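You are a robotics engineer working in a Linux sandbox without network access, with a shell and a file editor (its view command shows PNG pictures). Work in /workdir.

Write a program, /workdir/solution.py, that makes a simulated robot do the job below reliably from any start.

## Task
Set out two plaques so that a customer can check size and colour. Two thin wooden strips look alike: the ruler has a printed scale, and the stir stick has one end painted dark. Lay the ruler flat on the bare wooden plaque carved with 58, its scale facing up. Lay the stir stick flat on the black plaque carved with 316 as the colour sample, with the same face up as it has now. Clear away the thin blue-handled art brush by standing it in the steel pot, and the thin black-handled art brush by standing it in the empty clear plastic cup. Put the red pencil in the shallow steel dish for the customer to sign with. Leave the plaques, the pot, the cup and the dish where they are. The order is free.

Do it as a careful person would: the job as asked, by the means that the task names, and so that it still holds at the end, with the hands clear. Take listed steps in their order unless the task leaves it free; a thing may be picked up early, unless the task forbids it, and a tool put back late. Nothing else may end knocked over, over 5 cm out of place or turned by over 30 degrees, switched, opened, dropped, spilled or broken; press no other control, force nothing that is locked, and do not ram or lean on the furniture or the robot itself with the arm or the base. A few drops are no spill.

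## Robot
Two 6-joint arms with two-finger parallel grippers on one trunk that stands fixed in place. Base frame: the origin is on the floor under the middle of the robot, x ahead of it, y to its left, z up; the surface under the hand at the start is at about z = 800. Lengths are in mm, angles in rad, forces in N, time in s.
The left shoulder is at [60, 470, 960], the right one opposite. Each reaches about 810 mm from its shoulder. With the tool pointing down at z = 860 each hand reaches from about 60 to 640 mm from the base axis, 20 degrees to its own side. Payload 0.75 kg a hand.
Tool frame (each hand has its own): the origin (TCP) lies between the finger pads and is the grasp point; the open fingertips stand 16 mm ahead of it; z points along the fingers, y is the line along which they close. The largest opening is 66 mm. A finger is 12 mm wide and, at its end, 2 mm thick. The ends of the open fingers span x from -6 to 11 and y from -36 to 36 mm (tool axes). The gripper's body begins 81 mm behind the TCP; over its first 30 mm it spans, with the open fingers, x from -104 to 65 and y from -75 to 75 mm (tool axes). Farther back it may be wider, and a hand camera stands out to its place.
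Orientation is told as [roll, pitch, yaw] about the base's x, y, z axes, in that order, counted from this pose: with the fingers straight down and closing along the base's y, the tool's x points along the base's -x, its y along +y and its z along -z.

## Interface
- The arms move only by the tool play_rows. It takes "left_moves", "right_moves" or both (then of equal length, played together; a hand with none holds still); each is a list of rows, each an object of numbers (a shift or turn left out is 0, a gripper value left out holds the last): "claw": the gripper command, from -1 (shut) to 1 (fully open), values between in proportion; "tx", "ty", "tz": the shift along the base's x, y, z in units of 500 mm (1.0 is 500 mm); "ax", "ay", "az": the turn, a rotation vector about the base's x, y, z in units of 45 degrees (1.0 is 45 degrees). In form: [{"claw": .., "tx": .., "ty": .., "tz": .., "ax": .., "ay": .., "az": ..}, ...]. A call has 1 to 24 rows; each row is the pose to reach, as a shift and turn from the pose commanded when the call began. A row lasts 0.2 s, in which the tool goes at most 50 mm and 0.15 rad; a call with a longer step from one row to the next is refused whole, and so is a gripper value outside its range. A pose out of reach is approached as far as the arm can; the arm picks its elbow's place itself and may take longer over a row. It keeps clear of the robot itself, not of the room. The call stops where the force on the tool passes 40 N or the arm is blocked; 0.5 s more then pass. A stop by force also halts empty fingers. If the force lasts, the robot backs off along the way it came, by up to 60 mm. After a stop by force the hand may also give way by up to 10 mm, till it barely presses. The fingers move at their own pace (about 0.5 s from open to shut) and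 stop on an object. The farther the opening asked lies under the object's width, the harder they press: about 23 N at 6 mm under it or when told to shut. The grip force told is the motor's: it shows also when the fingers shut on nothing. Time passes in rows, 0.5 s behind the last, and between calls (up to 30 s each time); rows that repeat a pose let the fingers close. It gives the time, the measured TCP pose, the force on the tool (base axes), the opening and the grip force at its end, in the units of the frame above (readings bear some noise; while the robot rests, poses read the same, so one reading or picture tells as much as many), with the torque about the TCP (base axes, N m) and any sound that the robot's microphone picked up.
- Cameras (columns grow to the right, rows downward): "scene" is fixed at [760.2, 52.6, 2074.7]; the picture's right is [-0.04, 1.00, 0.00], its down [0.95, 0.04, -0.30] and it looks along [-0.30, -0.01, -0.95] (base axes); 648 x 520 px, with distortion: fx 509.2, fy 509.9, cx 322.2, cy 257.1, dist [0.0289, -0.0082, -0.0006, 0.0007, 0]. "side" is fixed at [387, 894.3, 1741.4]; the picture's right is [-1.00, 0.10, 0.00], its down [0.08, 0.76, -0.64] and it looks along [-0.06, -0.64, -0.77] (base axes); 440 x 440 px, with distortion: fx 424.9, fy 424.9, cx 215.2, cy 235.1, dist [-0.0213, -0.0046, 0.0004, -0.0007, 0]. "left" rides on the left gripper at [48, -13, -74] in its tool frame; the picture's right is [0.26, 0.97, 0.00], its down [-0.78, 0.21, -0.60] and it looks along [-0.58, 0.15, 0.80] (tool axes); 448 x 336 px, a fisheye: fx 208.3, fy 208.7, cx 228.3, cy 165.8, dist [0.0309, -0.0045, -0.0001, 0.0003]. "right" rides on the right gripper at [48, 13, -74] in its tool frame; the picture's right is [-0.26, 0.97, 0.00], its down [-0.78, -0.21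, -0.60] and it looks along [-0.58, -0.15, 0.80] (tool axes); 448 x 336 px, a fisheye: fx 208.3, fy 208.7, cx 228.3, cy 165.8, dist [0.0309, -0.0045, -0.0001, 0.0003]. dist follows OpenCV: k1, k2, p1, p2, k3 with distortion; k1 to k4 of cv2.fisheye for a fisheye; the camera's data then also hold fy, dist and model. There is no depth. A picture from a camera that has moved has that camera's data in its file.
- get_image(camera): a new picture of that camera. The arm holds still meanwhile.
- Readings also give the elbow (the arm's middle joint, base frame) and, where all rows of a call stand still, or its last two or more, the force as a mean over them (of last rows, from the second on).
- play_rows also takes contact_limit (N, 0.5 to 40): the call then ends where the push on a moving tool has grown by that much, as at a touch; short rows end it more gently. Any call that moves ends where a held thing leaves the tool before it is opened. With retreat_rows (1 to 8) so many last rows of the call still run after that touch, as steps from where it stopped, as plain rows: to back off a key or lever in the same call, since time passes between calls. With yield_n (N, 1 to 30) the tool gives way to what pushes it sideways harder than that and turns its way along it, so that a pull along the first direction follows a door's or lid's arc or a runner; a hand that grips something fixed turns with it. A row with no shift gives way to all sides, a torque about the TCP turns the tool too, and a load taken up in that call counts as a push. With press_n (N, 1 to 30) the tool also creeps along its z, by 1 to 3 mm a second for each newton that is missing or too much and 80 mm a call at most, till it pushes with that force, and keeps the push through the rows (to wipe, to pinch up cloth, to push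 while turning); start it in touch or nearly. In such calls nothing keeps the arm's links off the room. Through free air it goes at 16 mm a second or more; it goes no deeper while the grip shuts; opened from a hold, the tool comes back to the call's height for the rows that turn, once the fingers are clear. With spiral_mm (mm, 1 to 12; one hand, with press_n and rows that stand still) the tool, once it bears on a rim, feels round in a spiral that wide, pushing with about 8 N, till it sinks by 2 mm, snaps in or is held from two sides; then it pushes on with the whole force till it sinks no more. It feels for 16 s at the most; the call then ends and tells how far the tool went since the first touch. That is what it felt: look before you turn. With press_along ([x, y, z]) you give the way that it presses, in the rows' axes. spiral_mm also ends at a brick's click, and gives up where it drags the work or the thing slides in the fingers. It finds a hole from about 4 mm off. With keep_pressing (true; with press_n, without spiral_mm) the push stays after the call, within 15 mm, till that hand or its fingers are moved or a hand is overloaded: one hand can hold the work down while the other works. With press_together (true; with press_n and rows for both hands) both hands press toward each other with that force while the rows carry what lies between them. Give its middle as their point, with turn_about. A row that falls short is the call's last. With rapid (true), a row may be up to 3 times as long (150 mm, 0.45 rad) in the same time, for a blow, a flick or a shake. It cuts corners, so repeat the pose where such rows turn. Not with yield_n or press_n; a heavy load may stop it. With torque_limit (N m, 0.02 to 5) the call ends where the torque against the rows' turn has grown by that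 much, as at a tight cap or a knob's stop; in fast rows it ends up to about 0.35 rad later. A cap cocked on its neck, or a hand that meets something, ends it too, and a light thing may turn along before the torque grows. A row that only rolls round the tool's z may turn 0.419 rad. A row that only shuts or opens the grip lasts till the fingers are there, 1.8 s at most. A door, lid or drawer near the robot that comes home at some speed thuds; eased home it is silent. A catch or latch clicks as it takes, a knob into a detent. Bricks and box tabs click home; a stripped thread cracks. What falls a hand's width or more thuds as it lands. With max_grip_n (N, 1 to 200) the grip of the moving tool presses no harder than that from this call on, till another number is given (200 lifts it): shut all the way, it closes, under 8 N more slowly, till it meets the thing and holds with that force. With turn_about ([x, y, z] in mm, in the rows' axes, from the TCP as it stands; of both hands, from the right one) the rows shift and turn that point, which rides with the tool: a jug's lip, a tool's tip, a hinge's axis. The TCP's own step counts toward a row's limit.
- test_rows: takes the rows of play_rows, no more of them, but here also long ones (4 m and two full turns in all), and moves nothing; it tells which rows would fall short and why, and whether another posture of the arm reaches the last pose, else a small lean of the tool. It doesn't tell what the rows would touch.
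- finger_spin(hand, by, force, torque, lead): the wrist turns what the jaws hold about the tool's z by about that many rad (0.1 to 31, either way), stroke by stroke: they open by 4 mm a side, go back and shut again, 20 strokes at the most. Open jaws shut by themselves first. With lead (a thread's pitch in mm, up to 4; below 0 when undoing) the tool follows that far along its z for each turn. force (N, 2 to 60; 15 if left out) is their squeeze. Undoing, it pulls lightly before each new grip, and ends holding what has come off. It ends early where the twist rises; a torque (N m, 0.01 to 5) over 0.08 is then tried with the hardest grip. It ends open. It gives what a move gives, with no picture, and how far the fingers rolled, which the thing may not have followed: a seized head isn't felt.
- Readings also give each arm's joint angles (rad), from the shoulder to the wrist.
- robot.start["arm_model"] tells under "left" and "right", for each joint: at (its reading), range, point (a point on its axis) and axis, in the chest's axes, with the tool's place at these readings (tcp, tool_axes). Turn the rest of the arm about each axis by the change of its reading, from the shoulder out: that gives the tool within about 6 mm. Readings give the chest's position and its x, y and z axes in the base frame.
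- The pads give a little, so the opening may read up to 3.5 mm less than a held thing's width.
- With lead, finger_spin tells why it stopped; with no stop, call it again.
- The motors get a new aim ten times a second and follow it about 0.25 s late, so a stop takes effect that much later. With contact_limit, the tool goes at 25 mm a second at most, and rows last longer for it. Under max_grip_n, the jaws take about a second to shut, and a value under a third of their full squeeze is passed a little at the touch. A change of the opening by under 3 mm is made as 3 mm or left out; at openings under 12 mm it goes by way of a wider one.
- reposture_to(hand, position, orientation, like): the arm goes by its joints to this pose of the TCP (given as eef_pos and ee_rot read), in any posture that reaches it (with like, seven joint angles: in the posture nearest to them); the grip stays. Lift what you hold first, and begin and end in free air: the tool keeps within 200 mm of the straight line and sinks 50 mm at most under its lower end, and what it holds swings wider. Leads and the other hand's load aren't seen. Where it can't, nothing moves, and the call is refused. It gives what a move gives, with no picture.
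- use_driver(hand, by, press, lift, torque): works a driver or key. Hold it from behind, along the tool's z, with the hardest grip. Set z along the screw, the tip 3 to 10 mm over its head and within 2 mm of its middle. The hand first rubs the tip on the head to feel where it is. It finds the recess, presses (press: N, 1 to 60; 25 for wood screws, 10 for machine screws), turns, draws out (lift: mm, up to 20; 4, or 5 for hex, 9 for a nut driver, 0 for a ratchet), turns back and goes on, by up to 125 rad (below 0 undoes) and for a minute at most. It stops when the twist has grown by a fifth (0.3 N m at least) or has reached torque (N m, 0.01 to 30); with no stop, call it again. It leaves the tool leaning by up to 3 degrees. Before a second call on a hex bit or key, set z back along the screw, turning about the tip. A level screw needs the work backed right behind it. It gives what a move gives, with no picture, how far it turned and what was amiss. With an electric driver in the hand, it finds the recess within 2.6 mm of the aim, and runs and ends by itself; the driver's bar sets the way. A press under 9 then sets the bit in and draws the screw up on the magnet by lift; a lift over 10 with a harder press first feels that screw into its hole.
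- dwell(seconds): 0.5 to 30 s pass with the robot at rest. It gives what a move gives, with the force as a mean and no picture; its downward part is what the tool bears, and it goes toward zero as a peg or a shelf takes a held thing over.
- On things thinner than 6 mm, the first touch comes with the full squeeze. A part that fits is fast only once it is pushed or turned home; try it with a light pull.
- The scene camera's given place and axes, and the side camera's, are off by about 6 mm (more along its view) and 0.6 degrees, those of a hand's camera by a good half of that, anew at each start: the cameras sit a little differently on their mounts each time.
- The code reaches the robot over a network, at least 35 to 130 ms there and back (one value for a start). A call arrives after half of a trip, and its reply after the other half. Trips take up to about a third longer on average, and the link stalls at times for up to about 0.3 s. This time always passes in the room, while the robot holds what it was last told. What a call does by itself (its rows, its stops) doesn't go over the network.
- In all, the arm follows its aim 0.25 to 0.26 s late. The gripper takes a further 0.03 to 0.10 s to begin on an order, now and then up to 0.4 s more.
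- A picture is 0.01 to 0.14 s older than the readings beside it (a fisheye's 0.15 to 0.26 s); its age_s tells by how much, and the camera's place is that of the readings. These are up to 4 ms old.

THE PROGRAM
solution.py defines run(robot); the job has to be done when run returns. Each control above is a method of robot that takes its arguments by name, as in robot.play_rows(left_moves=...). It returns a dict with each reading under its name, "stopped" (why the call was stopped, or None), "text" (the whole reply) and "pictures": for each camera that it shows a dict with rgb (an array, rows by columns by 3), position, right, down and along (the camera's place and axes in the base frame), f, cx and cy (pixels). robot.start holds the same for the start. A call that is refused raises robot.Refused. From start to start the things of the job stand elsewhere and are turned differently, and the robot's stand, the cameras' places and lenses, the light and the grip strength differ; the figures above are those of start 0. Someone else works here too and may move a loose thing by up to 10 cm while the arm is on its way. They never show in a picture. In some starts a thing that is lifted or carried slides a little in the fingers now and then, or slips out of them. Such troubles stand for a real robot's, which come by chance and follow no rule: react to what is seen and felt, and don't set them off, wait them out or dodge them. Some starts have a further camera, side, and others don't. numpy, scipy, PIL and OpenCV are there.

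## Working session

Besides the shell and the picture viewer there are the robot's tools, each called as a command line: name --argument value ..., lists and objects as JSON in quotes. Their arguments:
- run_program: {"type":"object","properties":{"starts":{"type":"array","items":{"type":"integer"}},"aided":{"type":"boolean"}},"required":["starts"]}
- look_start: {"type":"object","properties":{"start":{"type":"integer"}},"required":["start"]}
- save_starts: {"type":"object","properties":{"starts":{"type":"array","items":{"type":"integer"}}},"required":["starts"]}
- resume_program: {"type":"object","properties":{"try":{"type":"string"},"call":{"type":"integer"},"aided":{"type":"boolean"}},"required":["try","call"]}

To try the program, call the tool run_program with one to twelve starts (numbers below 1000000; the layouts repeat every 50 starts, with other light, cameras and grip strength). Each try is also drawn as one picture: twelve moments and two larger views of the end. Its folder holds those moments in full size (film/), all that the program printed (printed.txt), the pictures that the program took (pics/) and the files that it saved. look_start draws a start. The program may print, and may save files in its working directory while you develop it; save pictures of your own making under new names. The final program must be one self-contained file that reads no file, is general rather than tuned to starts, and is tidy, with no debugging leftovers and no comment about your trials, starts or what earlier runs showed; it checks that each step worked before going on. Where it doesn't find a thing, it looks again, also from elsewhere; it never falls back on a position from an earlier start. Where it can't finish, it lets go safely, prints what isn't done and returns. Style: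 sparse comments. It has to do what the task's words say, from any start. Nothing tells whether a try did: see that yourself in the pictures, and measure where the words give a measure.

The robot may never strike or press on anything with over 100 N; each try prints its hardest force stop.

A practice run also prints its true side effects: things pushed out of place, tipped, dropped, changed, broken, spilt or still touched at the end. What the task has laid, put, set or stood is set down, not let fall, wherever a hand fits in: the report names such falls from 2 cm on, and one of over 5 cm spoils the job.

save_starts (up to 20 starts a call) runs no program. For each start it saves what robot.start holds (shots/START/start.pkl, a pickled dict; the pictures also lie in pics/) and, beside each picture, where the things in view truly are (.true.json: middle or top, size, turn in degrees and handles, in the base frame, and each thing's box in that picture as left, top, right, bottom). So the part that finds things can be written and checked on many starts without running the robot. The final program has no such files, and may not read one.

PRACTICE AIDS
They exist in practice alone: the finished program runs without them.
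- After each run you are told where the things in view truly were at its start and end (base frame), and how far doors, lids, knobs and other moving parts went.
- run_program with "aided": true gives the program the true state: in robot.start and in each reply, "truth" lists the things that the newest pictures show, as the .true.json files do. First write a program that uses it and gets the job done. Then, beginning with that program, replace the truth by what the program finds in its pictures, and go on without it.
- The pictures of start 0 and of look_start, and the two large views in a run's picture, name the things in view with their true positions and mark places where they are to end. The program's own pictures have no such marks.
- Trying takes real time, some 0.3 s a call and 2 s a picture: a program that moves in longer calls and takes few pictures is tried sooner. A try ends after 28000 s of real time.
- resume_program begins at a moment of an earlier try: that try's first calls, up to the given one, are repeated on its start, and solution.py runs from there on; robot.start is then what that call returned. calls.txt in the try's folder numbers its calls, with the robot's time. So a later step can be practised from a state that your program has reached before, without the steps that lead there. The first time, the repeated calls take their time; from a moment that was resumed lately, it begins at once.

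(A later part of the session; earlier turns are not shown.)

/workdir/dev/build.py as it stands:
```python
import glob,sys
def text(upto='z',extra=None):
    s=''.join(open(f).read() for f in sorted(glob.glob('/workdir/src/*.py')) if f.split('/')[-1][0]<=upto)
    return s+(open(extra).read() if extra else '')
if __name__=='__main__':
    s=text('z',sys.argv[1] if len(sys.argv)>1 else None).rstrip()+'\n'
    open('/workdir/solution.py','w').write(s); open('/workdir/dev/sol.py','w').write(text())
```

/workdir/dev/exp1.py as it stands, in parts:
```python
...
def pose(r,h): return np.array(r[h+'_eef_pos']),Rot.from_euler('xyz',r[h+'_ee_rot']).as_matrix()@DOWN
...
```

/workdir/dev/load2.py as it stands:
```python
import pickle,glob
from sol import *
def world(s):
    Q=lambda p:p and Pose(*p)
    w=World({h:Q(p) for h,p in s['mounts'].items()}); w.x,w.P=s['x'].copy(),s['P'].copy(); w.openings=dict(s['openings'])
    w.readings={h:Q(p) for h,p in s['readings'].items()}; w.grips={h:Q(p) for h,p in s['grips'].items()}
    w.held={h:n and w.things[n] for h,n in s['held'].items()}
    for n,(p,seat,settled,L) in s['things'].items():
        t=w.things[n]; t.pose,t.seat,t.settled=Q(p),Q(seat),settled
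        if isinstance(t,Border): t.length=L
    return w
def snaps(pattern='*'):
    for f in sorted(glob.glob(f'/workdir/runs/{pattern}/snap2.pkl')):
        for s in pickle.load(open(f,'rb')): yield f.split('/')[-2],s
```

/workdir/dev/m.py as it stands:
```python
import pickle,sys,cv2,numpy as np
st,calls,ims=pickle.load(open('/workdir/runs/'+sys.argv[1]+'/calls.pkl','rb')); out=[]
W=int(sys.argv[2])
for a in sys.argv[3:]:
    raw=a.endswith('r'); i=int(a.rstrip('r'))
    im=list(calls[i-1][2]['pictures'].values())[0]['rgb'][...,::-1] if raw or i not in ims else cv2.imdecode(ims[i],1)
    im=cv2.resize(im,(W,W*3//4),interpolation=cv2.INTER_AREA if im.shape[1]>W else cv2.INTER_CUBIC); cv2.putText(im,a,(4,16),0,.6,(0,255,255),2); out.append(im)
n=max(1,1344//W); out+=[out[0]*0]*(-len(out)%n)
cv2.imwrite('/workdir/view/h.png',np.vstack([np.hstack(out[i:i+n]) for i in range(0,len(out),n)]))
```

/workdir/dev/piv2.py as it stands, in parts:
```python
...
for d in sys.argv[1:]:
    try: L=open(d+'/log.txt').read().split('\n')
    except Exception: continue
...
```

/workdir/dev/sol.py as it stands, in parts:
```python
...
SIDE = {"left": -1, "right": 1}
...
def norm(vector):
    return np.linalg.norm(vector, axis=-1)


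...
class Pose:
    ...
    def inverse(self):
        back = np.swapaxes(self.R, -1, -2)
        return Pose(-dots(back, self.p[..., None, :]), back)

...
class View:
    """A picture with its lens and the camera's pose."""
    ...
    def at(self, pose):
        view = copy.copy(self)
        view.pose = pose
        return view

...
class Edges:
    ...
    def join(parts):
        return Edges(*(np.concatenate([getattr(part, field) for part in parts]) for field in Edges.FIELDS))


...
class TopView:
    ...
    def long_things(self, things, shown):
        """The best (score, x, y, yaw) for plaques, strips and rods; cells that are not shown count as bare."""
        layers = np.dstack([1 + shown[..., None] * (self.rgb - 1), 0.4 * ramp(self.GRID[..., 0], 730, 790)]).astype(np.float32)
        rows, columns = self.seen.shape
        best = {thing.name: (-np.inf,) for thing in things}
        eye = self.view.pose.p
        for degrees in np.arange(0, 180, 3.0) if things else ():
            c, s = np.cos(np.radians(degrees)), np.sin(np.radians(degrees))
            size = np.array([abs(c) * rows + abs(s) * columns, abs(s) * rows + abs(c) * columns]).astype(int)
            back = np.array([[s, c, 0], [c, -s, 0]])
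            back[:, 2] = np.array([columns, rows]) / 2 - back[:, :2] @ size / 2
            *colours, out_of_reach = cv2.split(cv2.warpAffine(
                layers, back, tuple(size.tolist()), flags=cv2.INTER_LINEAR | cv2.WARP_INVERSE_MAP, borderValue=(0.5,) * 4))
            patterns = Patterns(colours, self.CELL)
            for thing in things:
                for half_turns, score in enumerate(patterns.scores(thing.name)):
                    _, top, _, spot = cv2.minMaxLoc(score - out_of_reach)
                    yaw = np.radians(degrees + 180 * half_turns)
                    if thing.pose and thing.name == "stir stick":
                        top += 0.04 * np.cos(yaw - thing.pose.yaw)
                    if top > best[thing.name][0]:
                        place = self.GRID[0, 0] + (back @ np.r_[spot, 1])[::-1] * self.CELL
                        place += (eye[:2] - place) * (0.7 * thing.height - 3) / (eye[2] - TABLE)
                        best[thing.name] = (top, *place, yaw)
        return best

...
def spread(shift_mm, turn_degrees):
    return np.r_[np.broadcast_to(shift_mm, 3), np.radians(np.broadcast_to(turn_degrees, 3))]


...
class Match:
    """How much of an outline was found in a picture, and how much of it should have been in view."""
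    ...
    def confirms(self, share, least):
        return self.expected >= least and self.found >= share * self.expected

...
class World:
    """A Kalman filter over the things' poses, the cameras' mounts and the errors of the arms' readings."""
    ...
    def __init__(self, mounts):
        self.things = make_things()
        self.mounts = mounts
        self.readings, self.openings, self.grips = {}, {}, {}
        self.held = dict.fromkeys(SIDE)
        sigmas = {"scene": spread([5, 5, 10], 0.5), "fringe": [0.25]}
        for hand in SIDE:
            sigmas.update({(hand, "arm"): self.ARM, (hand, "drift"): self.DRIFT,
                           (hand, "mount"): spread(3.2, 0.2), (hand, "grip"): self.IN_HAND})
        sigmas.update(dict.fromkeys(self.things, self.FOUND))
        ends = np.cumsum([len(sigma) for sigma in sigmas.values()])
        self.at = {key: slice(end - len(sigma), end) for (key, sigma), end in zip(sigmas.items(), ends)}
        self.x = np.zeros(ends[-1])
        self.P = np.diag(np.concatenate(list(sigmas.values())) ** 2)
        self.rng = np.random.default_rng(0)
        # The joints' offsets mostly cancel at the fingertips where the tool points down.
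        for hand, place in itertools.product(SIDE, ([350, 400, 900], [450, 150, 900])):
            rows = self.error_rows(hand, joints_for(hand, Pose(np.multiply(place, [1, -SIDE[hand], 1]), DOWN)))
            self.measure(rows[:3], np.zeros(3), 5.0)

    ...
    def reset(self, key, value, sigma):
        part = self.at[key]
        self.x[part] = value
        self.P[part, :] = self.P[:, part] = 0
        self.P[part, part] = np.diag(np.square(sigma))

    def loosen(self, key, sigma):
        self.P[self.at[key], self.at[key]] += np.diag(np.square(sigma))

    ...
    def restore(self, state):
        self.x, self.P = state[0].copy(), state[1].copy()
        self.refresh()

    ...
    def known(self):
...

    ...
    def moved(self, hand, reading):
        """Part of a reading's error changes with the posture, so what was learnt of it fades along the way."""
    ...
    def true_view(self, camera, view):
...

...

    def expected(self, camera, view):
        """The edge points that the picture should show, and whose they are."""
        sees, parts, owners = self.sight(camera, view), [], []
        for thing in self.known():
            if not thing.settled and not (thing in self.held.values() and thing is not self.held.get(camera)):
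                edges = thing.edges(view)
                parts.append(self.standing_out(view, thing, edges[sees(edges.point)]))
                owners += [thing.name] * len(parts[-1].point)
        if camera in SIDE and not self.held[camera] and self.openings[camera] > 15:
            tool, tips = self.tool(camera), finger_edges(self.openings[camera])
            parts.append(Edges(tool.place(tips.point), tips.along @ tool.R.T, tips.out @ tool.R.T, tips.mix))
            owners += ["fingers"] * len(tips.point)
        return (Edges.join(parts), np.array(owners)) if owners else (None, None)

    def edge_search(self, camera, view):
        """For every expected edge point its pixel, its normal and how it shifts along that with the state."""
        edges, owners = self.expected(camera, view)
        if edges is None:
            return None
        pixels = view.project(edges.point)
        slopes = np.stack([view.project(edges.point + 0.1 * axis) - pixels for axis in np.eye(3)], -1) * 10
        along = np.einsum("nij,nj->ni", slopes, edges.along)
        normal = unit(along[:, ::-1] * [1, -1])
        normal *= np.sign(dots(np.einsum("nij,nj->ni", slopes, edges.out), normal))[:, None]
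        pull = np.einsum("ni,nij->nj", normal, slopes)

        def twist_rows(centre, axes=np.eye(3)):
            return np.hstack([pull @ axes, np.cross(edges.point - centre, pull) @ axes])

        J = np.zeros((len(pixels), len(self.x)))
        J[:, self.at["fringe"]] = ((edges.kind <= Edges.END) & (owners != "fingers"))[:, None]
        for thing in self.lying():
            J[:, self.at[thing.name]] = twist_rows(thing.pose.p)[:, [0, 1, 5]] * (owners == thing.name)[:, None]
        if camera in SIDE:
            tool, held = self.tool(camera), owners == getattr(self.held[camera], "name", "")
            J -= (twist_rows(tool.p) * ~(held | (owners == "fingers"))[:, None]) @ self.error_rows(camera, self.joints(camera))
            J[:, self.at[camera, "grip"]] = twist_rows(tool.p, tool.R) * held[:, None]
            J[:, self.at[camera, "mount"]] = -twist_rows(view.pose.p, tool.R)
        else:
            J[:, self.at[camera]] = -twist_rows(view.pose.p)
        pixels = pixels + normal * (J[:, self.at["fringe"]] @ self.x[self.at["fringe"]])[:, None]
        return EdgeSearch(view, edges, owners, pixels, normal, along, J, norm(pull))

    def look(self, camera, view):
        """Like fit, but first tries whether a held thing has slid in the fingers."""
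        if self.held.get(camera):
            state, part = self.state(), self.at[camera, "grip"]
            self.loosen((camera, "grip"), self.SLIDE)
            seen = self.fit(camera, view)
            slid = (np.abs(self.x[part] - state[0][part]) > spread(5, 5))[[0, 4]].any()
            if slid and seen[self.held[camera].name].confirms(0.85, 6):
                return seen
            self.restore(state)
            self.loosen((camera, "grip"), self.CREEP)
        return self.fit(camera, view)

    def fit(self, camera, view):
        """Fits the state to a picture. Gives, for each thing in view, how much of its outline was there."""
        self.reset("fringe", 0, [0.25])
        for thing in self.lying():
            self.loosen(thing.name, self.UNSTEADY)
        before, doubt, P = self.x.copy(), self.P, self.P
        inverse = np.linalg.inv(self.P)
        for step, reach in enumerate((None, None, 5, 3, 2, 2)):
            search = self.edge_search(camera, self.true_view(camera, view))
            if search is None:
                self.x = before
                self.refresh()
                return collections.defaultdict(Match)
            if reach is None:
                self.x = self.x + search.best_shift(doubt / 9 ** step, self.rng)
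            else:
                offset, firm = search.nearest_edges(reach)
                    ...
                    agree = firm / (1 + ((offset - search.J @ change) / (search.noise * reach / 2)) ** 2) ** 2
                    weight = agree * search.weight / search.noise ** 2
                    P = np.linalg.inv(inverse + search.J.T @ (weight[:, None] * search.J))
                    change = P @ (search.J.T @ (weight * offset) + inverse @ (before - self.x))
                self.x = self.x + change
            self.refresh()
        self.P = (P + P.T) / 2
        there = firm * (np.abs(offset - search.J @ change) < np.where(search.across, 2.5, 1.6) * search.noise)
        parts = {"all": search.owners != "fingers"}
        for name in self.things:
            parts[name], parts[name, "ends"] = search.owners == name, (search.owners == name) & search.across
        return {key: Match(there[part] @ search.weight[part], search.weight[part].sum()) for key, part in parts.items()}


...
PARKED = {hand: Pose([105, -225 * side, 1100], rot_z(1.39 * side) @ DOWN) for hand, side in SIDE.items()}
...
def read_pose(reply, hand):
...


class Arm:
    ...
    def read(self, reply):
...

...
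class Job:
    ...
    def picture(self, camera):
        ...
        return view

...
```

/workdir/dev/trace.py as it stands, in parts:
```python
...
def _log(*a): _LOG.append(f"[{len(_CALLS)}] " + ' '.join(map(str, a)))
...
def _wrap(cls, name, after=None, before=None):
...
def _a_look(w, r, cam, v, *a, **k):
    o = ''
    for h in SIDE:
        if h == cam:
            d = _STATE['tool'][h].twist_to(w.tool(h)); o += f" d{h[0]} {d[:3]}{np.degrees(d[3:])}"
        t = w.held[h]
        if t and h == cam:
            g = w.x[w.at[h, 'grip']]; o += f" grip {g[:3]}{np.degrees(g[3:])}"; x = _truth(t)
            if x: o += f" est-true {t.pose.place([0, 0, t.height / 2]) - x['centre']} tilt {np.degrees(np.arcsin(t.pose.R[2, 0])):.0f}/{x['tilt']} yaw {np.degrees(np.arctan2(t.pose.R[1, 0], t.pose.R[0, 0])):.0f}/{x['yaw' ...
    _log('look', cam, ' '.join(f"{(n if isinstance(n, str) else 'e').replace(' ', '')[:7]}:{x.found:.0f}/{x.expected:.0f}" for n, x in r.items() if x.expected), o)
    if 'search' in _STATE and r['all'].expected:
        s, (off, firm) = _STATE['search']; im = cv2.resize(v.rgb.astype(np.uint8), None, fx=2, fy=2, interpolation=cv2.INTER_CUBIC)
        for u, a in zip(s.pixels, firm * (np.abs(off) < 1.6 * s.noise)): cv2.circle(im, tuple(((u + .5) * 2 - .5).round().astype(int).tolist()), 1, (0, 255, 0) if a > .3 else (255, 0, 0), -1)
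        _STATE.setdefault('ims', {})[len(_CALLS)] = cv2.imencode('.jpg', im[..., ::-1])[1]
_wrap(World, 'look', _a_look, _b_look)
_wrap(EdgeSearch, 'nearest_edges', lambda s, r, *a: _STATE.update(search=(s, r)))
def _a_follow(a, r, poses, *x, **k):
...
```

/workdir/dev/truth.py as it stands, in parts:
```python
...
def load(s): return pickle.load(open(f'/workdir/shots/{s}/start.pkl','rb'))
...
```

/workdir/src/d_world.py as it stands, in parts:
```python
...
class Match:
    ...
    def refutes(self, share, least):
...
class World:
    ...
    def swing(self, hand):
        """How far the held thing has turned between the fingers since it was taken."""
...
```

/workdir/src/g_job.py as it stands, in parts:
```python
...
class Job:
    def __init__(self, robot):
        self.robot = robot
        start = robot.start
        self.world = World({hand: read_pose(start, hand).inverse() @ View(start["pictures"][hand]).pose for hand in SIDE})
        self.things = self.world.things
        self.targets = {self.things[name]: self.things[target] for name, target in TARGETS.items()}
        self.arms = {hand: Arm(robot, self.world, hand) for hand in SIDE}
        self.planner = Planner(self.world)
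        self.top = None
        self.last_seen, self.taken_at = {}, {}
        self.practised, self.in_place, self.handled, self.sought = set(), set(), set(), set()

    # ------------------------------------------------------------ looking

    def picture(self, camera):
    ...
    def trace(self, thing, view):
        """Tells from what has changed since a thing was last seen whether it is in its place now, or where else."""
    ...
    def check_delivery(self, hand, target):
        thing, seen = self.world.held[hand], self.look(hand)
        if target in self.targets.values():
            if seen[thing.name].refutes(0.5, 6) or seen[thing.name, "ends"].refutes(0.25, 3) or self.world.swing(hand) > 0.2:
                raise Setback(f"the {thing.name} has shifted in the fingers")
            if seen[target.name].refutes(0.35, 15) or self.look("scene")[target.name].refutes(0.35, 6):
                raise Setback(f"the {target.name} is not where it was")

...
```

View /workdir/view/h.png

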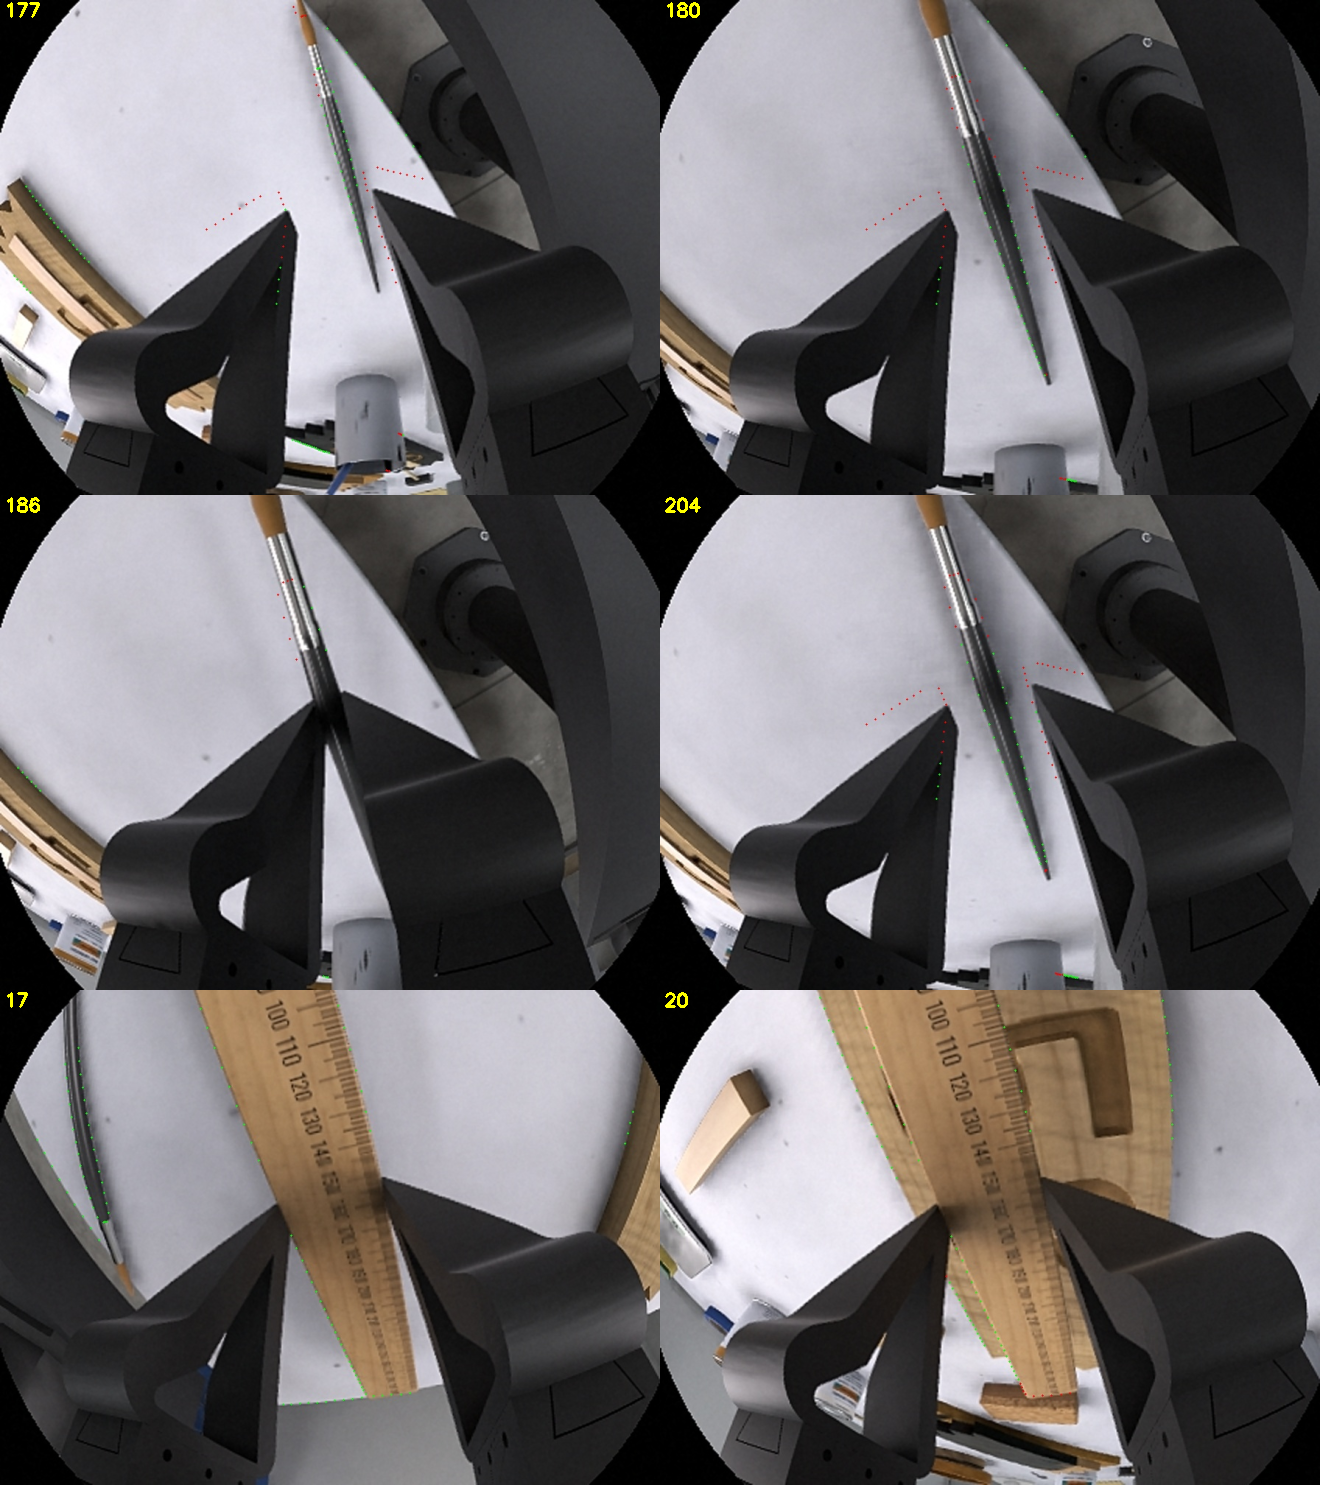

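```bash
cd /workdir/dev; export OMP_NUM_THREADS=1; python - <<'EOF'
from load2 import *
np.set_printoptions(linewidth=200,precision=1,suppress=True)
for r,s in list(snaps('021_start101')):
    if s['cam']!='right': continue
    w=world(s); m=w.x[w.at['right','mount']]; v=View(s['pic']); mm=w.readings['right'].inverse()@v.pose
    print(s['call'],m[:3],np.degrees(m[3:]), s['openings']['right'], s['held']['right'], w.mounts['right'].p, s['pic']['f'],s['pic']['cx'],s['pic']['cy'])
EOF
python m.py 021_start101 440 6 11 32 62 177 180
```

```text
6 [0. 0. 0.] [0. 0. 0.] 50.0 None [ 48.3  12.9 -75. ] 208.3 228.3 165.8
8 [-2.6  3.4  1.6] [ 0. -0.  0.] 50.0 None [ 48.3  12.9 -75. ] 208.3 228.3 165.8
11 [-2.6  3.4  1.5] [ 0. -0.  0.] 50.0 None [ 48.3  12.9 -75. ] 208.3 228.3 165.8
17 [-2.6  3.4  1.5] [ 0.  -0.1  0. ] 32.8 ruler [ 48.3  12.9 -75. ] 208.3 228.3 165.8
20 [-2.5  3.4  2. ] [ 0.1 -0.1 -0.1] 32.8 ruler [ 48.3  12.9 -75. ] 208.3 228.3 165.8
26 [-2.4  3.5  2.3] [ 0.2 -0.1 -0.1] 50.0 None [ 48.3  12.9 -75. ] 208.3 228.3 165.8
30 [-2.3  3.5  2.4] [ 0.2 -0.1 -0.1] 50.0 None [ 48.3  12.9 -75. ] 208.3 228.3 165.8
32 [-2.3  3.5  2.3] [ 0.2 -0.1 -0.1] 50.0 None [ 48.3  12.9 -75. ] 208.3 228.3 165.8
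38 [-2.3  3.5  2.4] [ 0.2 -0.1 -0.1] 32.8 ruler [ 48.3  12.9 -75. ] 208.3 228.3 165.8
41 [-2.3  3.4  2.4] [ 0.2 -0.1 -0.1] 32.8 ruler [ 48.3  12.9 -75. ] 208.3 228.3 165.8
57 [-2.3  3.5  2.4] [ 0.2 -0.1 -0.1] 49.7 None [ 48.3  12.9 -75. ] 208.3 228.3 165.8
62 [-2.3  3.5  2.4] [ 0.2 -0.1 -0.2] 49.7 None [ 48.3  12.9 -75. ] 208.3 228.3 165.8
68 [-2.3  3.4  2.4] [ 0.2 -0.1 -0.2] 32.8 ruler [ 48.3  12.9 -75. ] 208.3 228.3 165.8
70 [-2.3  3.5  2.4] [ 0.2 -0.1 -0.2] 32.8 ruler [ 48.3  12.9 -75. ] 208.3 228.3 165.8
177 [-2.4  3.5  2.4] [ 0.2 -0.1 -0.2] 27.7 None [ 48.3  12.9 -75. ] 208.3 228.3 165.8
180 [-2.4  3.4  2.3] [ 0.2 -0.  -0.2] 27.7 None [ 48.3  12.9 -75. ] 208.3 228.3 165.8
186 [-2.4  3.3  2.3] [ 0.2 -0.  -0.2] 7.6 black brush [ 48.3  12.9 -75. ] 208.3 228.3 165.8
189 [-2.4  3.3  2.2] [ 0.2 -0.  -0.2] 7.6 black brush [ 48.3  12.9 -75. ] 208.3 228.3 165.8
201 [-2.4  3.2  2.2] [ 0.1  0.  -0.2] 27.7 None [ 48.3  12.9 -75. ] 208.3 228.3 165.8
204 [-2.4  3.2  2.2] [ 0.1  0.  -0.3] 27.7 None [ 48.3  12.9 -75. ] 208.3 228.3 165.8
210 [-2.4  3.2  2.2] [ 0.1  0.  -0.3] 27.7 None [ 48.3  12.9 -75. ] 208.3 228.3 165.8
213 [-2.4  3.1  2.2] [ 0.1  0.  -0.3] 27.7 None [ 48.3  12.9 -75. ] 208.3 228.3 165.8
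219 [-2.4  3.1  2.2] [ 0.1  0.1 -0.3] 27.7 None [ 48.3  12.9 -75. ] 208.3 228.3 165.8
222 [-2.4  3.1  2.2] [ 0.1  0.  -0.3] 27.7 None [ 48.3  12.9 -75. ] 208.3 228.3 165.8
228 [-2.4  3.1  2.2] [ 0.1  0.1 -0.3] 7.6 black brush [ 48.3  12.9 -75. ] 208.3 228.3 165.8
231 [-2.4  3.1  2.1] [ 0.1  0.1 -0.3] 7.6 black brush [ 48.3  12.9 -75. ] 208.3 228.3 165.8
243 [-2.4  3.   2.1] [ 0.1  0.1 -0.3] 27.7 None [ 48.3  12.9 -75. ] 208.3 228.3 165.8
246 [-2.4  3.   2.1] [ 0.1  0.1 -0.3] 27.7 None [ 48.3  12.9 -75. ] 208.3 228.3 165.8
252 [-2.4  3.   2.1] [ 0.1  0.1 -0.3] 27.7 None [ 48.3  12.9 -75. ] 208.3 228.3 165.8
255 [-2.4  3.   2.1] [ 0.1  0.1 -0.3] 27.7 None [ 48.3  12.9 -75. ] 208.3 228.3 165.8
261 [-2.4  3.   2.1] [ 0.1  0.1 -0.3] 27.7 None [ 48.3  12.9 -75. ] 208.3 228.3 165.8
264 [-2.4  3.   2.1] [ 0.1  0.1 -0.3] 27.7 None [ 48.3  12.9 -75. ] 208.3 228.3 165.8
266 [-2.4  3.   2.1] [ 0.1  0.1 -0.3] 27.7 None [ 48.3  12.9 -75. ] 208.3 228.3 165.8
```

View /workdir/view/h.png

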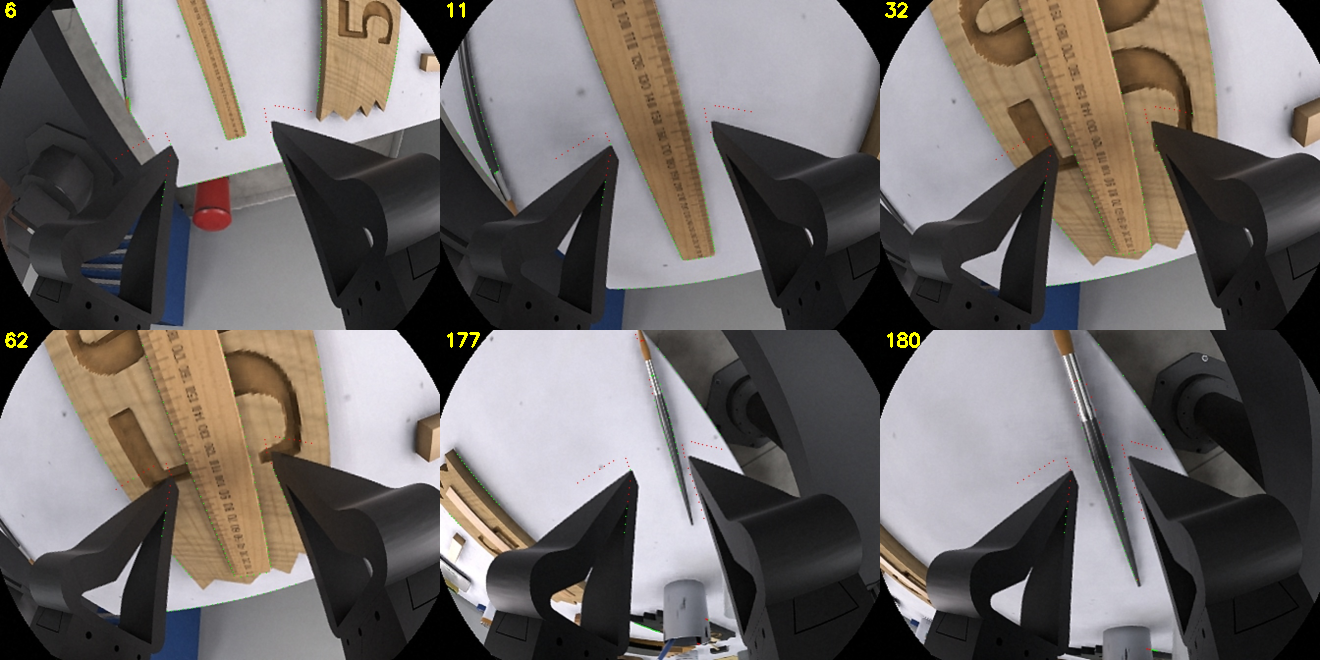

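```bash
cd /workdir/dev; export OMP_NUM_THREADS=1; python - <<'EOF'
p='/workdir/src/d_world.py'; s=open(p).read()
def rep(a,b):
    global s
    assert s.count(a)==1,a; s=s.replace(a,b)
rep('''        self.held = dict.fromkeys(SIDE)
''','''        self.held = dict.fromkeys(SIDE)
        self.aligned = set()
''')
rep('''    def expected(self, camera, view):''','''    def expected(self, camera, view, things):''')
rep('''        for thing in self.known():
            if not thing.settled and not (thing in''','''        for thing in things:
            if not thing.settled and not (thing in''')
rep('''        if camera in SIDE and not self.held[camera] and self.openings[camera] > 15:''','''        if camera in self.aligned and not self.held[camera] and self.openings[camera] > 15:''')
rep('''    def edge_search(self, camera, view):''','''    def edge_search(self, camera, view, things):''')
rep('''self.expected(camera, view)''','''self.expected(camera, view, things)''')
old=s[s.index('    def look(self'):s.index('        self.reset("fringe"')]
rep(old,'''    def align(self, hand, view):
        """Fits the camera's mount to the fingertips alone, if the picture shows their outline clearly."""
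        state = self.state()
        self.aligned.add(hand)
        if not self.fit(hand, view, [])["fingers"].confirms(0.8, 10):
            self.aligned.remove(hand)
            self.restore(state)

    def look(self, camera, view):
        """Like fit, but first aligns a hand's camera, or tries whether a held thing has slid in the fingers."""
        if self.held.get(camera):
            state, part = self.state(), self.at[camera, "grip"]
            self.loosen((camera, "grip"), self.SLIDE)
            seen = self.fit(camera, view, self.known())
            slid = (np.abs(self.x[part] - state[0][part]) > spread(5, 5))[[0, 4]].any()
            if slid and seen[self.held[camera].name].confirms(0.85, 6):
                return seen
            self.restore(state)
            self.loosen((camera, "grip"), self.CREEP)
        elif camera in SIDE and camera not in self.aligned:
            self.align(camera, view)
        return self.fit(camera, view, self.known())

    def fit(self, camera, view, things):
        """Fits the state to a picture. Gives, for each thing in view, how much of its outline was there."""
''')
rep('''self.edge_search(camera, self.true_view(camera, view))''','''self.edge_search(camera, self.true_view(camera, view), things)''')
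rep('''        parts = {"all": search.owners != "fingers"}
        for name in self.things:''','''        parts = {}
        for name in set(search.owners):''')
rep('''        return {key: Match(there[part] @ search.weight[part], search.weight[part].sum()) for key, part in parts.items()}''','''        return collections.defaultdict(Match, {key: Match(there[part] @ search.weight[part], search.weight[part].sum())
                                               for key, part in parts.items()})''')
open(p,'w').write(s)
EOF
grep -n '"all"' ../src/*.py; sed -i "s/if 'search' in _STATE and r\['all'\].expected:/if 'search' in _STATE and r:/; s/for n, x in r.items() if x.expected), o)/for n, x in sorted(r.items(), key=lambda i: i[0] if isinstance(i[0], str) else i[0][0] + 'e') if x.expected), o)/" trace.py; python build.py
cat > al.py <<'EOF'
import pickle,glob,sys
from sol import *
part=int(sys.argv[1]); out=[]
for k,d in enumerate(sorted(glob.glob('/workdir/runs/0[12]*_start*'))):
    if k%2!=part or d.split('/')[-1][:3]<'012': continue
    try: st,calls,_=pickle.load(open(d+'/calls.pkl','rb'))
    except Exception: continue
    mounts={h:read_pose(st,h).inverse()@View(st['pictures'][h]).pose for h in SIDE}
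    for h in SIDE:
        pics=[(0,st['pictures'][h],st[h+'_opening'])]; last=st
        for i,(n,kw,r) in enumerate(calls):
            if n=='play_rows': last=r
            elif n=='get_image' and kw['camera']==h and last[h+'_grip_force']<5 and last[h+'_opening']>15: pics.append((i+1,r['pictures'][h],last[h+'_opening']))
        for i,p,o in pics[:7]:
            w=World(mounts); v=View(p)
            for g in SIDE: w.moved(g,PARKED[g]); w.openings[g]=o
            w.moved(h,v.pose@mounts[h].inverse()); w.aligned.add(h)
            m=w.fit(h,v,[])['fingers']; out.append((d.split('/')[-1],h,i,o,m.found,m.expected,w.x[w.at[h,'mount']].copy()))
pickle.dump(out,open(f'/tmp/al{part}.pkl','wb'))
EOF
time (python al.py 0 & python al.py 1; wait); cat > al2.py <<'EOF'
import pickle,numpy as np,collections
np.set_printoptions(precision=1,suppress=True,linewidth=200)
O=sum((pickle.load(open(f'/tmp/al{i}.pkl','rb')) for i in (0,1)),[]); G=collections.defaultdict(list)
for o in O: G[o[:2]].append(o)
R=[];M=[]
for k,g in G.items():
    g2=sorted(g,key=lambda o:-o[4]/o[5])[:3]; m=np.median([o[6][:3] for o in g2],0); M.append(m)
    for j,o in enumerate(g): R.append((o[4]/o[5],np.linalg.norm(o[6][:3]-m),j,k,o[2],o[5],m,o[6][:3]))
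M=np.array(M); print(len(R),'mount mean',M.mean(0),'sd',M.std(0),'max',np.abs(M).max(0))
s,e,j=(np.array([r[i] for r in R]) for i in range(3))
for a,b in zip([0,.3,.5,.6,.7,.8,.9,.97],[.3,.5,.6,.7,.8,.9,.97,1.1]):
    c=(s>=a)&(s<b); print(a,b,c.sum(),'by index',np.bincount(j[c],minlength=7),'err pct',np.percentile(e[c],[50,90,100]) if c.any() else '')
for r in sorted(R,key=lambda r:-r[1])[:14]: print(f'{r[0]:.2f} {r[1]:.1f}',*r[2:5],r[6],r[7])
EOF
python al2.py
```

```text
1028 mount mean [ 0.1  0.4 -0.2] sd [3.4 2.3 3.5] max [9.  5.8 9.3]
0 0.3 0 by index [0 0 0 0 0 0 0] err pct 
0.3 0.5 2 by index [0 0 0 0 0 1 1] err pct [0.4 0.5 0.5]
0.5 0.6 0 by index [0 0 0 0 0 0 0] err pct 
0.6 0.7 5 by index [3 1 0 0 1 0 0] err pct [ 7.   9.1 10.1]
0.7 0.8 25 by index [6 6 5 1 3 0 4] err pct [0.5 6.4 7.5]
0.8 0.9 113 by index [39 38 14  5  9  6  2] err pct [0.1 0.6 5.3]
0.9 0.97 188 by index [55 47 40 11 16  9 10] err pct [0.1 0.6 1.7]
0.97 1.1 695 by index [ 59  70 103 125 113 126  99] err pct [0.1 0.6 1.4]
0.62 10.1 4 ('012_start34', 'left') 57 [-5.7 -1.2  2.1] [-2.  -4.6 -6.7]
0.68 7.6 0 ('021_start102', 'right') 0 [ 6.1  0.4 -8.5] [ 3.3 -2.3 -1.9]
0.70 7.5 0 ('015_start60', 'right') 0 [ 1.5  1.5 -4.3] [-1.2 -1.3  2.2]
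0.70 7.5 0 ('016_start60', 'right') 0 [ 1.5  1.5 -4.3] [-1.2 -1.3  2.2]
0.68 7.0 0 ('021_start108', 'right') 0 [-2.3  2.9 -4.3] [-4.7  0.1  1.8]
0.75 6.5 2 ('018_start121', 'right') 14 [-0.1  3.   0.2] [-2.5  0.4  5.6]
0.70 6.3 0 ('020_start82', 'right') 0 [ 4.5  4.8 -6.2] [ 2.1  2.3 -1. ]
0.68 6.2 0 ('018_start115', 'right') 0 [ 1.4  4.2 -2. ] [-0.9  1.6  3.1]
0.68 5.3 1 ('012_start36', 'left') 33 [ 2.3 -2.7 -3.7] [ 0.3 -1.1  0.9]
0.80 5.3 4 ('020_start79', 'left') 66 [-1.3 -0.2 -4.7] [-3.2  1.1  0. ]
0.75 4.2 1 ('015_start59', 'left') 29 [ 2.6  0.6 -0.8] [ 4.2  0.9 -4.6]
0.88 4.2 4 ('012_start38', 'left') 51 [-4.  -0.1 -1.7] [-5.2  0.9  2.2]
0.82 4.0 4 ('020_start83', 'left') 53 [ 2.3 -1.9 -5.4] [ 1.1 -0.9 -1.7]
0.78 3.6 1 ('016_start59', 'left') 31 [ 2.6  0.6 -0.8] [ 4.   0.8 -4. ]
real	0m33.791s
user	1m1.577s
sys	0m2.592s
```

```bash
cd /workdir/dev; cat >> al2.py <<'EOF'
print('first index with share>=0.9', collections.Counter(next((j for j,o in enumerate(g) if o[4]/o[5]>=0.9),None) for g in G.values()))
print('without start', collections.Counter(next((j for j,o in enumerate(g) if j and o[4]/o[5]>=0.9),None) for g in G.values()))
for k,g in G.items():
    if not any(o[4]/o[5]>=0.9 for o in g[:3]) or k==('021_start101','right'): print(k,' '.join(f'{o[2]}:{o[4]/o[5]:.2f}/{o[5]:.0f}{o[6][:3]}' for o in g[:4]))
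EOF
python al2.py | tail -14
```

```text
0.68 7.0 0 ('021_start108', 'right') 0 [-2.3  2.9 -4.3] [-4.7  0.1  1.8]
0.75 6.5 2 ('018_start121', 'right') 14 [-0.1  3.   0.2] [-2.5  0.4  5.6]
0.70 6.3 0 ('020_start82', 'right') 0 [ 4.5  4.8 -6.2] [ 2.1  2.3 -1. ]
0.68 6.2 0 ('018_start115', 'right') 0 [ 1.4  4.2 -2. ] [-0.9  1.6  3.1]
0.68 5.3 1 ('012_start36', 'left') 33 [ 2.3 -2.7 -3.7] [ 0.3 -1.1  0.9]
0.80 5.3 4 ('020_start79', 'left') 66 [-1.3 -0.2 -4.7] [-3.2  1.1  0. ]
0.75 4.2 1 ('015_start59', 'left') 29 [ 2.6  0.6 -0.8] [ 4.2  0.9 -4.6]
0.88 4.2 4 ('012_start38', 'left') 51 [-4.  -0.1 -1.7] [-5.2  0.9  2.2]
0.82 4.0 4 ('020_start83', 'left') 53 [ 2.3 -1.9 -5.4] [ 1.1 -0.9 -1.7]
0.78 3.6 1 ('016_start59', 'left') 31 [ 2.6  0.6 -0.8] [ 4.   0.8 -4. ]
first index with share>=0.9 Counter({0: 114, 1: 44, 2: 3, 3: 1})
without start Counter({1: 117, 2: 33, 3: 12})
('016_start64', 'left') 0:0.80/40[-6.5  0.8  6.8] 28:0.80/40[-6.4  0.9  6.8] 30:0.85/40[-6.5  0.9  6.9] 33:1.00/40[-6.5  0.9  6.9]
('021_start101', 'right') 0:0.90/40[4.9 1.6 4.7] 6:0.80/40[5.1 1.6 4.3] 8:1.00/40[5.1 1.6 4.3] 11:1.00/40[5.1 1.6 4.3]
```

```bash
cd /workdir/dev; export OMP_NUM_THREADS=1; python - <<'EOF'
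def edit(p,*pairs):
    p='/workdir/src/'+p; s=open(p).read()
    for a,b in zip(pairs[::2],pairs[1::2]):
        assert s.count(a)==1,a; s=s.replace(a,b)
    open(p,'w').write(s)
edit('d_world.py','''        """Fits the camera's mount to the fingertips alone, if the picture shows their outline clearly."""
        state = self.state()
        self.aligned.add(hand)
        if not self.fit(hand, view, [])["fingers"].confirms(0.8, 10):
            self.aligned.remove(hand)
            self.restore(state)
''','''        """Fits the camera's mount to the fingertips alone; it stays in doubt until their whole outline is found."""
        doubt = self.P.copy()
        self.aligned.add(hand)
        if not self.fit(hand, view, [])["fingers"].confirms(0.9, 10):
            self.aligned.remove(hand)
            self.P = doubt
''')
edit('g_job.py','''        start = robot.start
        self.world = World({hand: read_pose(start, hand).inverse() @ View(start["pictures"][hand]).pose for hand in SIDE})
''','''        views = {hand: View(robot.start["pictures"][hand]) for hand in SIDE}
        self.world = World({hand: read_pose(robot.start, hand).inverse() @ view.pose for hand, view in views.items()})
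''','''set(), set(), set(), set()
''','''set(), set(), set(), set()
        for hand, view in views.items():
            self.world.align(hand, view)
''','''            if seen[thing.name].refutes(0.5, 6) or seen[thing.name, "ends"].refutes(0.25, 3) or self.world.swing(hand) > 0.2:
''','''            slid = isinstance(thing, Rod) and seen[thing.name, "ends"].refutes(0.25, 3)
            if slid or seen[thing.name].refutes(0.5, 6) or self.world.swing(hand) > 0.2:
''')
EOF
cat >> /tmp/ins.txt <<'EOF'
EOF
python - <<'EOF'
p='/workdir/dev/trace.py'; s=open(p).read()
s=s.replace("_wrap(World, 'look', _a_look, _b_look)","_wrap(World, 'look', _a_look, _b_look)\n_wrap(World, 'align', lambda w, r, h, v: _log('ALIGN', h, h in w.aligned, w.x[w.at[h, 'mount']][:3]))")
open(p,'w').write(s)
p='/workdir/dev/load2.py'; s=open(p).read()
s=s.replace("    w.held={","    w.aligned=set(SIDE)\n    w.held={"); open(p,'w').write(s)
EOF
python build.py trace.py; grep -E "SETBACK" -B3 ../runs/021_start{86,87,102,108}/log.txt ../runs/020_start{74,76,78,79,83,84}/log.txt | grep -E "look|SETBACK" | sed 's#../runs/02._##; s#/log.txt##' | cut -c1-200
```

```text
start86:[49] SETBACK the stir stick slipped out of the fingers
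start86-[77] look left all:25/77 blackpl:6/6 pencil:0/48 e:0/6 cup:19/23  dl [ 0.1 -0.4  0.3][-0.2  0.1  0. ]
start86:[77] SETBACK the pencil is not where it was
start86:[135] SETBACK the right arm did not finish a move (stopped in row 1 (right hand): the force on the tool passed its limit at 40 N (the readings are from after the stop); the commanded pose is n
start87:[36] SETBACK the stir stick slipped out of the fingers
start87-[120] look right all:34/67 barepla:13/13 blackbr:14/47 e:0/6 nearedg:7/7  dr [ 0.3 -0.5  0.3][-0.1  0.2 -0. ]
start87:[120] SETBACK the black brush is not where it was
start102-[105] look right all:21/72 blackpl:13/13 bluebru:0/52 e:0/6 nearedg:8/8  dr [0.6 0.1 0.1][ 0.  -0.1  0.1]
start102:[105] SETBACK the blue brush is not where it was
start108-[10] look right all:59/135 ruler:0/72 e:0/5 stirsti:6/6 e:3/3 barepla:26/26 blackpl:10/11 bluebru:0/3 e:0/2 blackbr:17/17 e:3/3  dr [-0.4  0.6 -0.7][ 0.  -0.2  0.1]
start108:[10] SETBACK the ruler is not where it was
start74-[12] look right all:41/113 ruler:0/67 barepla:8/8 blackbr:18/19 nearedg:6/6 sideedg:9/13  dr [-0.3  0.1 -0.5][ 0.  -0.1 -0. ]
start74:[12] SETBACK the ruler is not where it was
start76-[12] look right all:25/101 ruler:0/73 e:0/5 barepla:15/15 blackpl:8/10 bluebru:2/3 e:2/3  dr [-0.4  0.  -0.5][-0.  0. -0.]
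start76:[12] SETBACK the ruler is not where it was
start78-[11] look right all:33/103 ruler:0/69 e:0/5 blackbr:9/9 nearedg:6/6 sideedg:19/19  dr [ 0.4 -0.  -0.7][-0.  -0.2 -0. ]
start78:[11] SETBACK the ruler is not where it was
start79-[12] look right all:65/140 ruler:0/73 e:0/5 barepla:11/11 blackbr:29/31 nearedg:6/6 sideedg:19/19  dr [-0.4  0.3 -0.3][-0.  -0.1  0.2]
start79:[12] SETBACK the ruler is not where it was
start83-[96] look right all:72/75 barepla:29/29 blackpl:28/28 bluebru:8/11 e:0/3 dish:4/4 nearedg:2/2  dr [ 0.1 -0.3 -1.8][ 0.3  0.2 -0.1] grip [ 0.7 -0.1  0.3][-0.3  0.  -0.1] est-true [ 3.8 13.3  3.
start83:[96] SETBACK the blue brush has shifted in the fingers
start84-[131] look right all:34/69 barepla:3/3 blackbr:22/57 e:0/9 nearedg:9/9  dr [-0.3  0.7 -0.3][-0. -0. -0.]
start84:[131] SETBACK the black brush is not where it was
```

```bash
cd /workdir/dev; grep -E "^\[(9[0-9]|10[0-9]|11[0-9]|12[0-2])\] (look r|PICK|DELIV|SETB)" ../runs/020_start83/log.txt | cut -c1-270; python m.py 020_start83 440 $(grep -E "^\[(8[5-9]|9[0-9]|11[0-9])\] look r" ../runs/020_start83/log.txt | sed 's/^\[\([0-9]*\)\].*/\1/' | head -6)
```

```text
[93] look right all:41/43 blackpl:21/21 bluebru:9/11 e:1/3 nearedg:11/11  dr [ 0.1  0.  -0.3][ 0.  -0.   0.1] grip [ 0.5 -0.1  0.1][-0.2  0.  -0.1] est-true [-1.3  7.  -1.4] tilt 1/17 yaw -98/-98.0
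[93] DELIVER blue brush>pot right cost 1 spot 14 pitch -30 flip 1 goal [ 29.9   0.  108.6]
[96] look right all:72/75 barepla:29/29 blackpl:28/28 bluebru:8/11 e:0/3 dish:4/4 nearedg:2/2  dr [ 0.1 -0.3 -1.8][ 0.3  0.2 -0.1] grip [ 0.7 -0.1  0.3][-0.3  0.  -0.1] est-true [ 3.8 13.3  3.2] tilt 60/60 yaw 0/1.0
[96] SETBACK the blue brush has shifted in the fingers
[106] PICK blue brush>pot right cost 5 spot 15 pitch -30 flip 1 goal [ 29.9   0.  108.6]
[108] look right all:103/103 blackpl:45/45 bluebru:44/44 e:3/3 nearedg:14/14  dr [0.2 0.9 1.5][-0.  -0.1  0.1]
[111] look right all:62/66 blackpl:12/12 bluebru:42/46 e:4/6 nearedg:8/8  dr [-0.   0.2  0.7][0.1 0.  0. ]
[117] look right all:44/45 blackpl:21/21 bluebru:12/13 e:5/6 nearedg:11/11  dr [ 0.   0.  -0.3][ 0. -0.  0.] grip [-2.9  0.   0.6][0.4 0.1 0.1] est-true [-0.8 11.6 -1.2] tilt 1/21 yaw -99/-98.0
[117] DELIVER blue brush>pot right cost 1 spot 17 pitch -31 flip 1 goal [ 29.9   0.  108.6]
[120] look right all:74/74 barepla:29/29 blackpl:28/28 bluebru:12/12 e:6/6 dish:4/4 nearedg:2/2  dr [-0.3 -0.2 -1.2][ 0.3  0.2 -0.1] grip [-3.   0.   0.8][0.5 0.1 0. ] est-true [ 0.  13.1 -0.4] tilt 60/62 yaw -0/1.0
```

View /workdir/view/h.png

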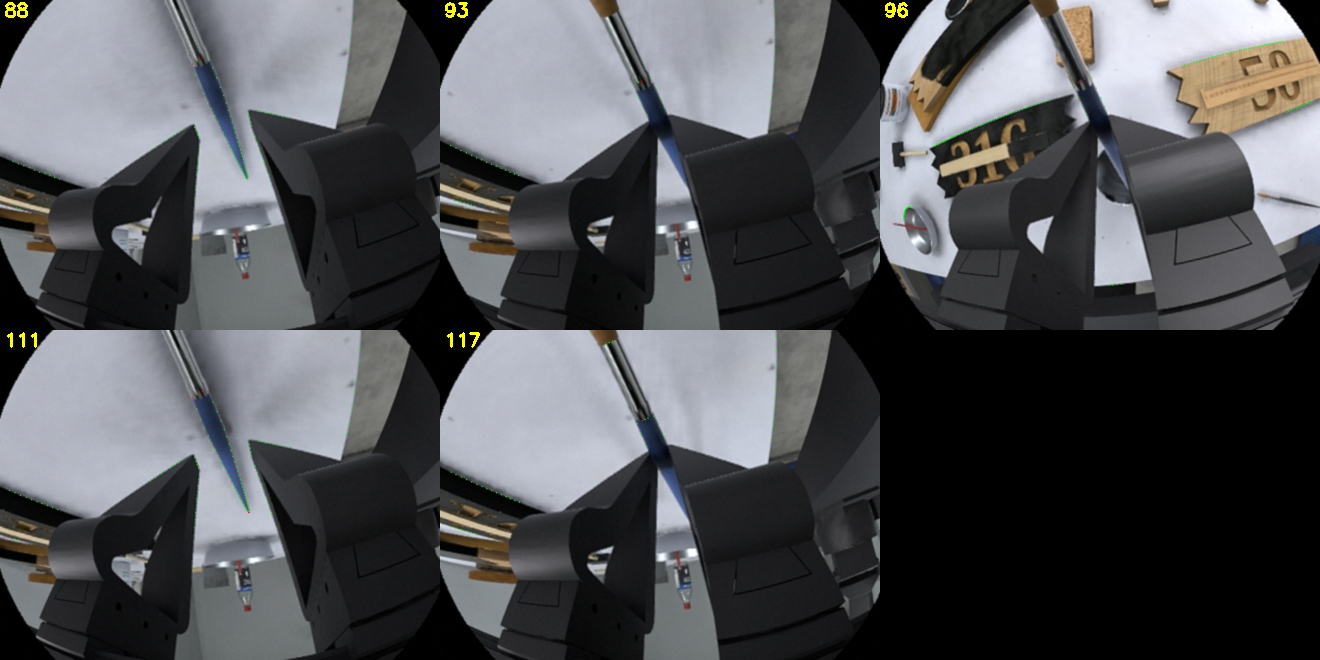

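```bash
cd /workdir/dev; export OMP_NUM_THREADS=1; cat held.py | cut -c1-220; cd ../runs; (python ../dev/snap2.py $(ls -d 020_* 019_* 016_*) >/dev/null & python ../dev/snap2.py $(ls -d 021_* | grep -v 101) > /dev/null; wait); ls */snap2.pkl | wc -l
```

```text
import sys
from load2 import *
np.set_printoptions(linewidth=200,precision=1,suppress=True)
rows=[]
for run,s in snaps(sys.argv[1]):
    h=s['cam']
    if not s['held'].get(h): continue
    w=world(s); t=w.held[h]; g0=w.x[w.at[h,'grip']].copy()
    r=w.look(h,View(s['pic'])); m,e=r[t.name],r[t.name,'ends']; g=w.x[w.at[h,'grip']]
    rows.append((t.name,m.found/max(m.expected,1),np.degrees(g[4])))
    if m.refutes(.72,1) or e.refutes(.3,3) or abs(g-g0)[0]>3 or abs(g[4])>.07: print(run,s['call'],t.name,'first'*int(not g0.any()),f'{m.found:.0f}/{m.expected:.0f} e {e.found:.0f}/{e.expected:.0f}',(g-g0)[:3],np.degrees
for n in sorted({r[0] for r in rows}):
    a=np.array([r[1:] for r in rows if r[0]==n]); print(n,len(a),a.mean(0).round(2).tolist(),a.std(0).round(2).tolist())
76
```

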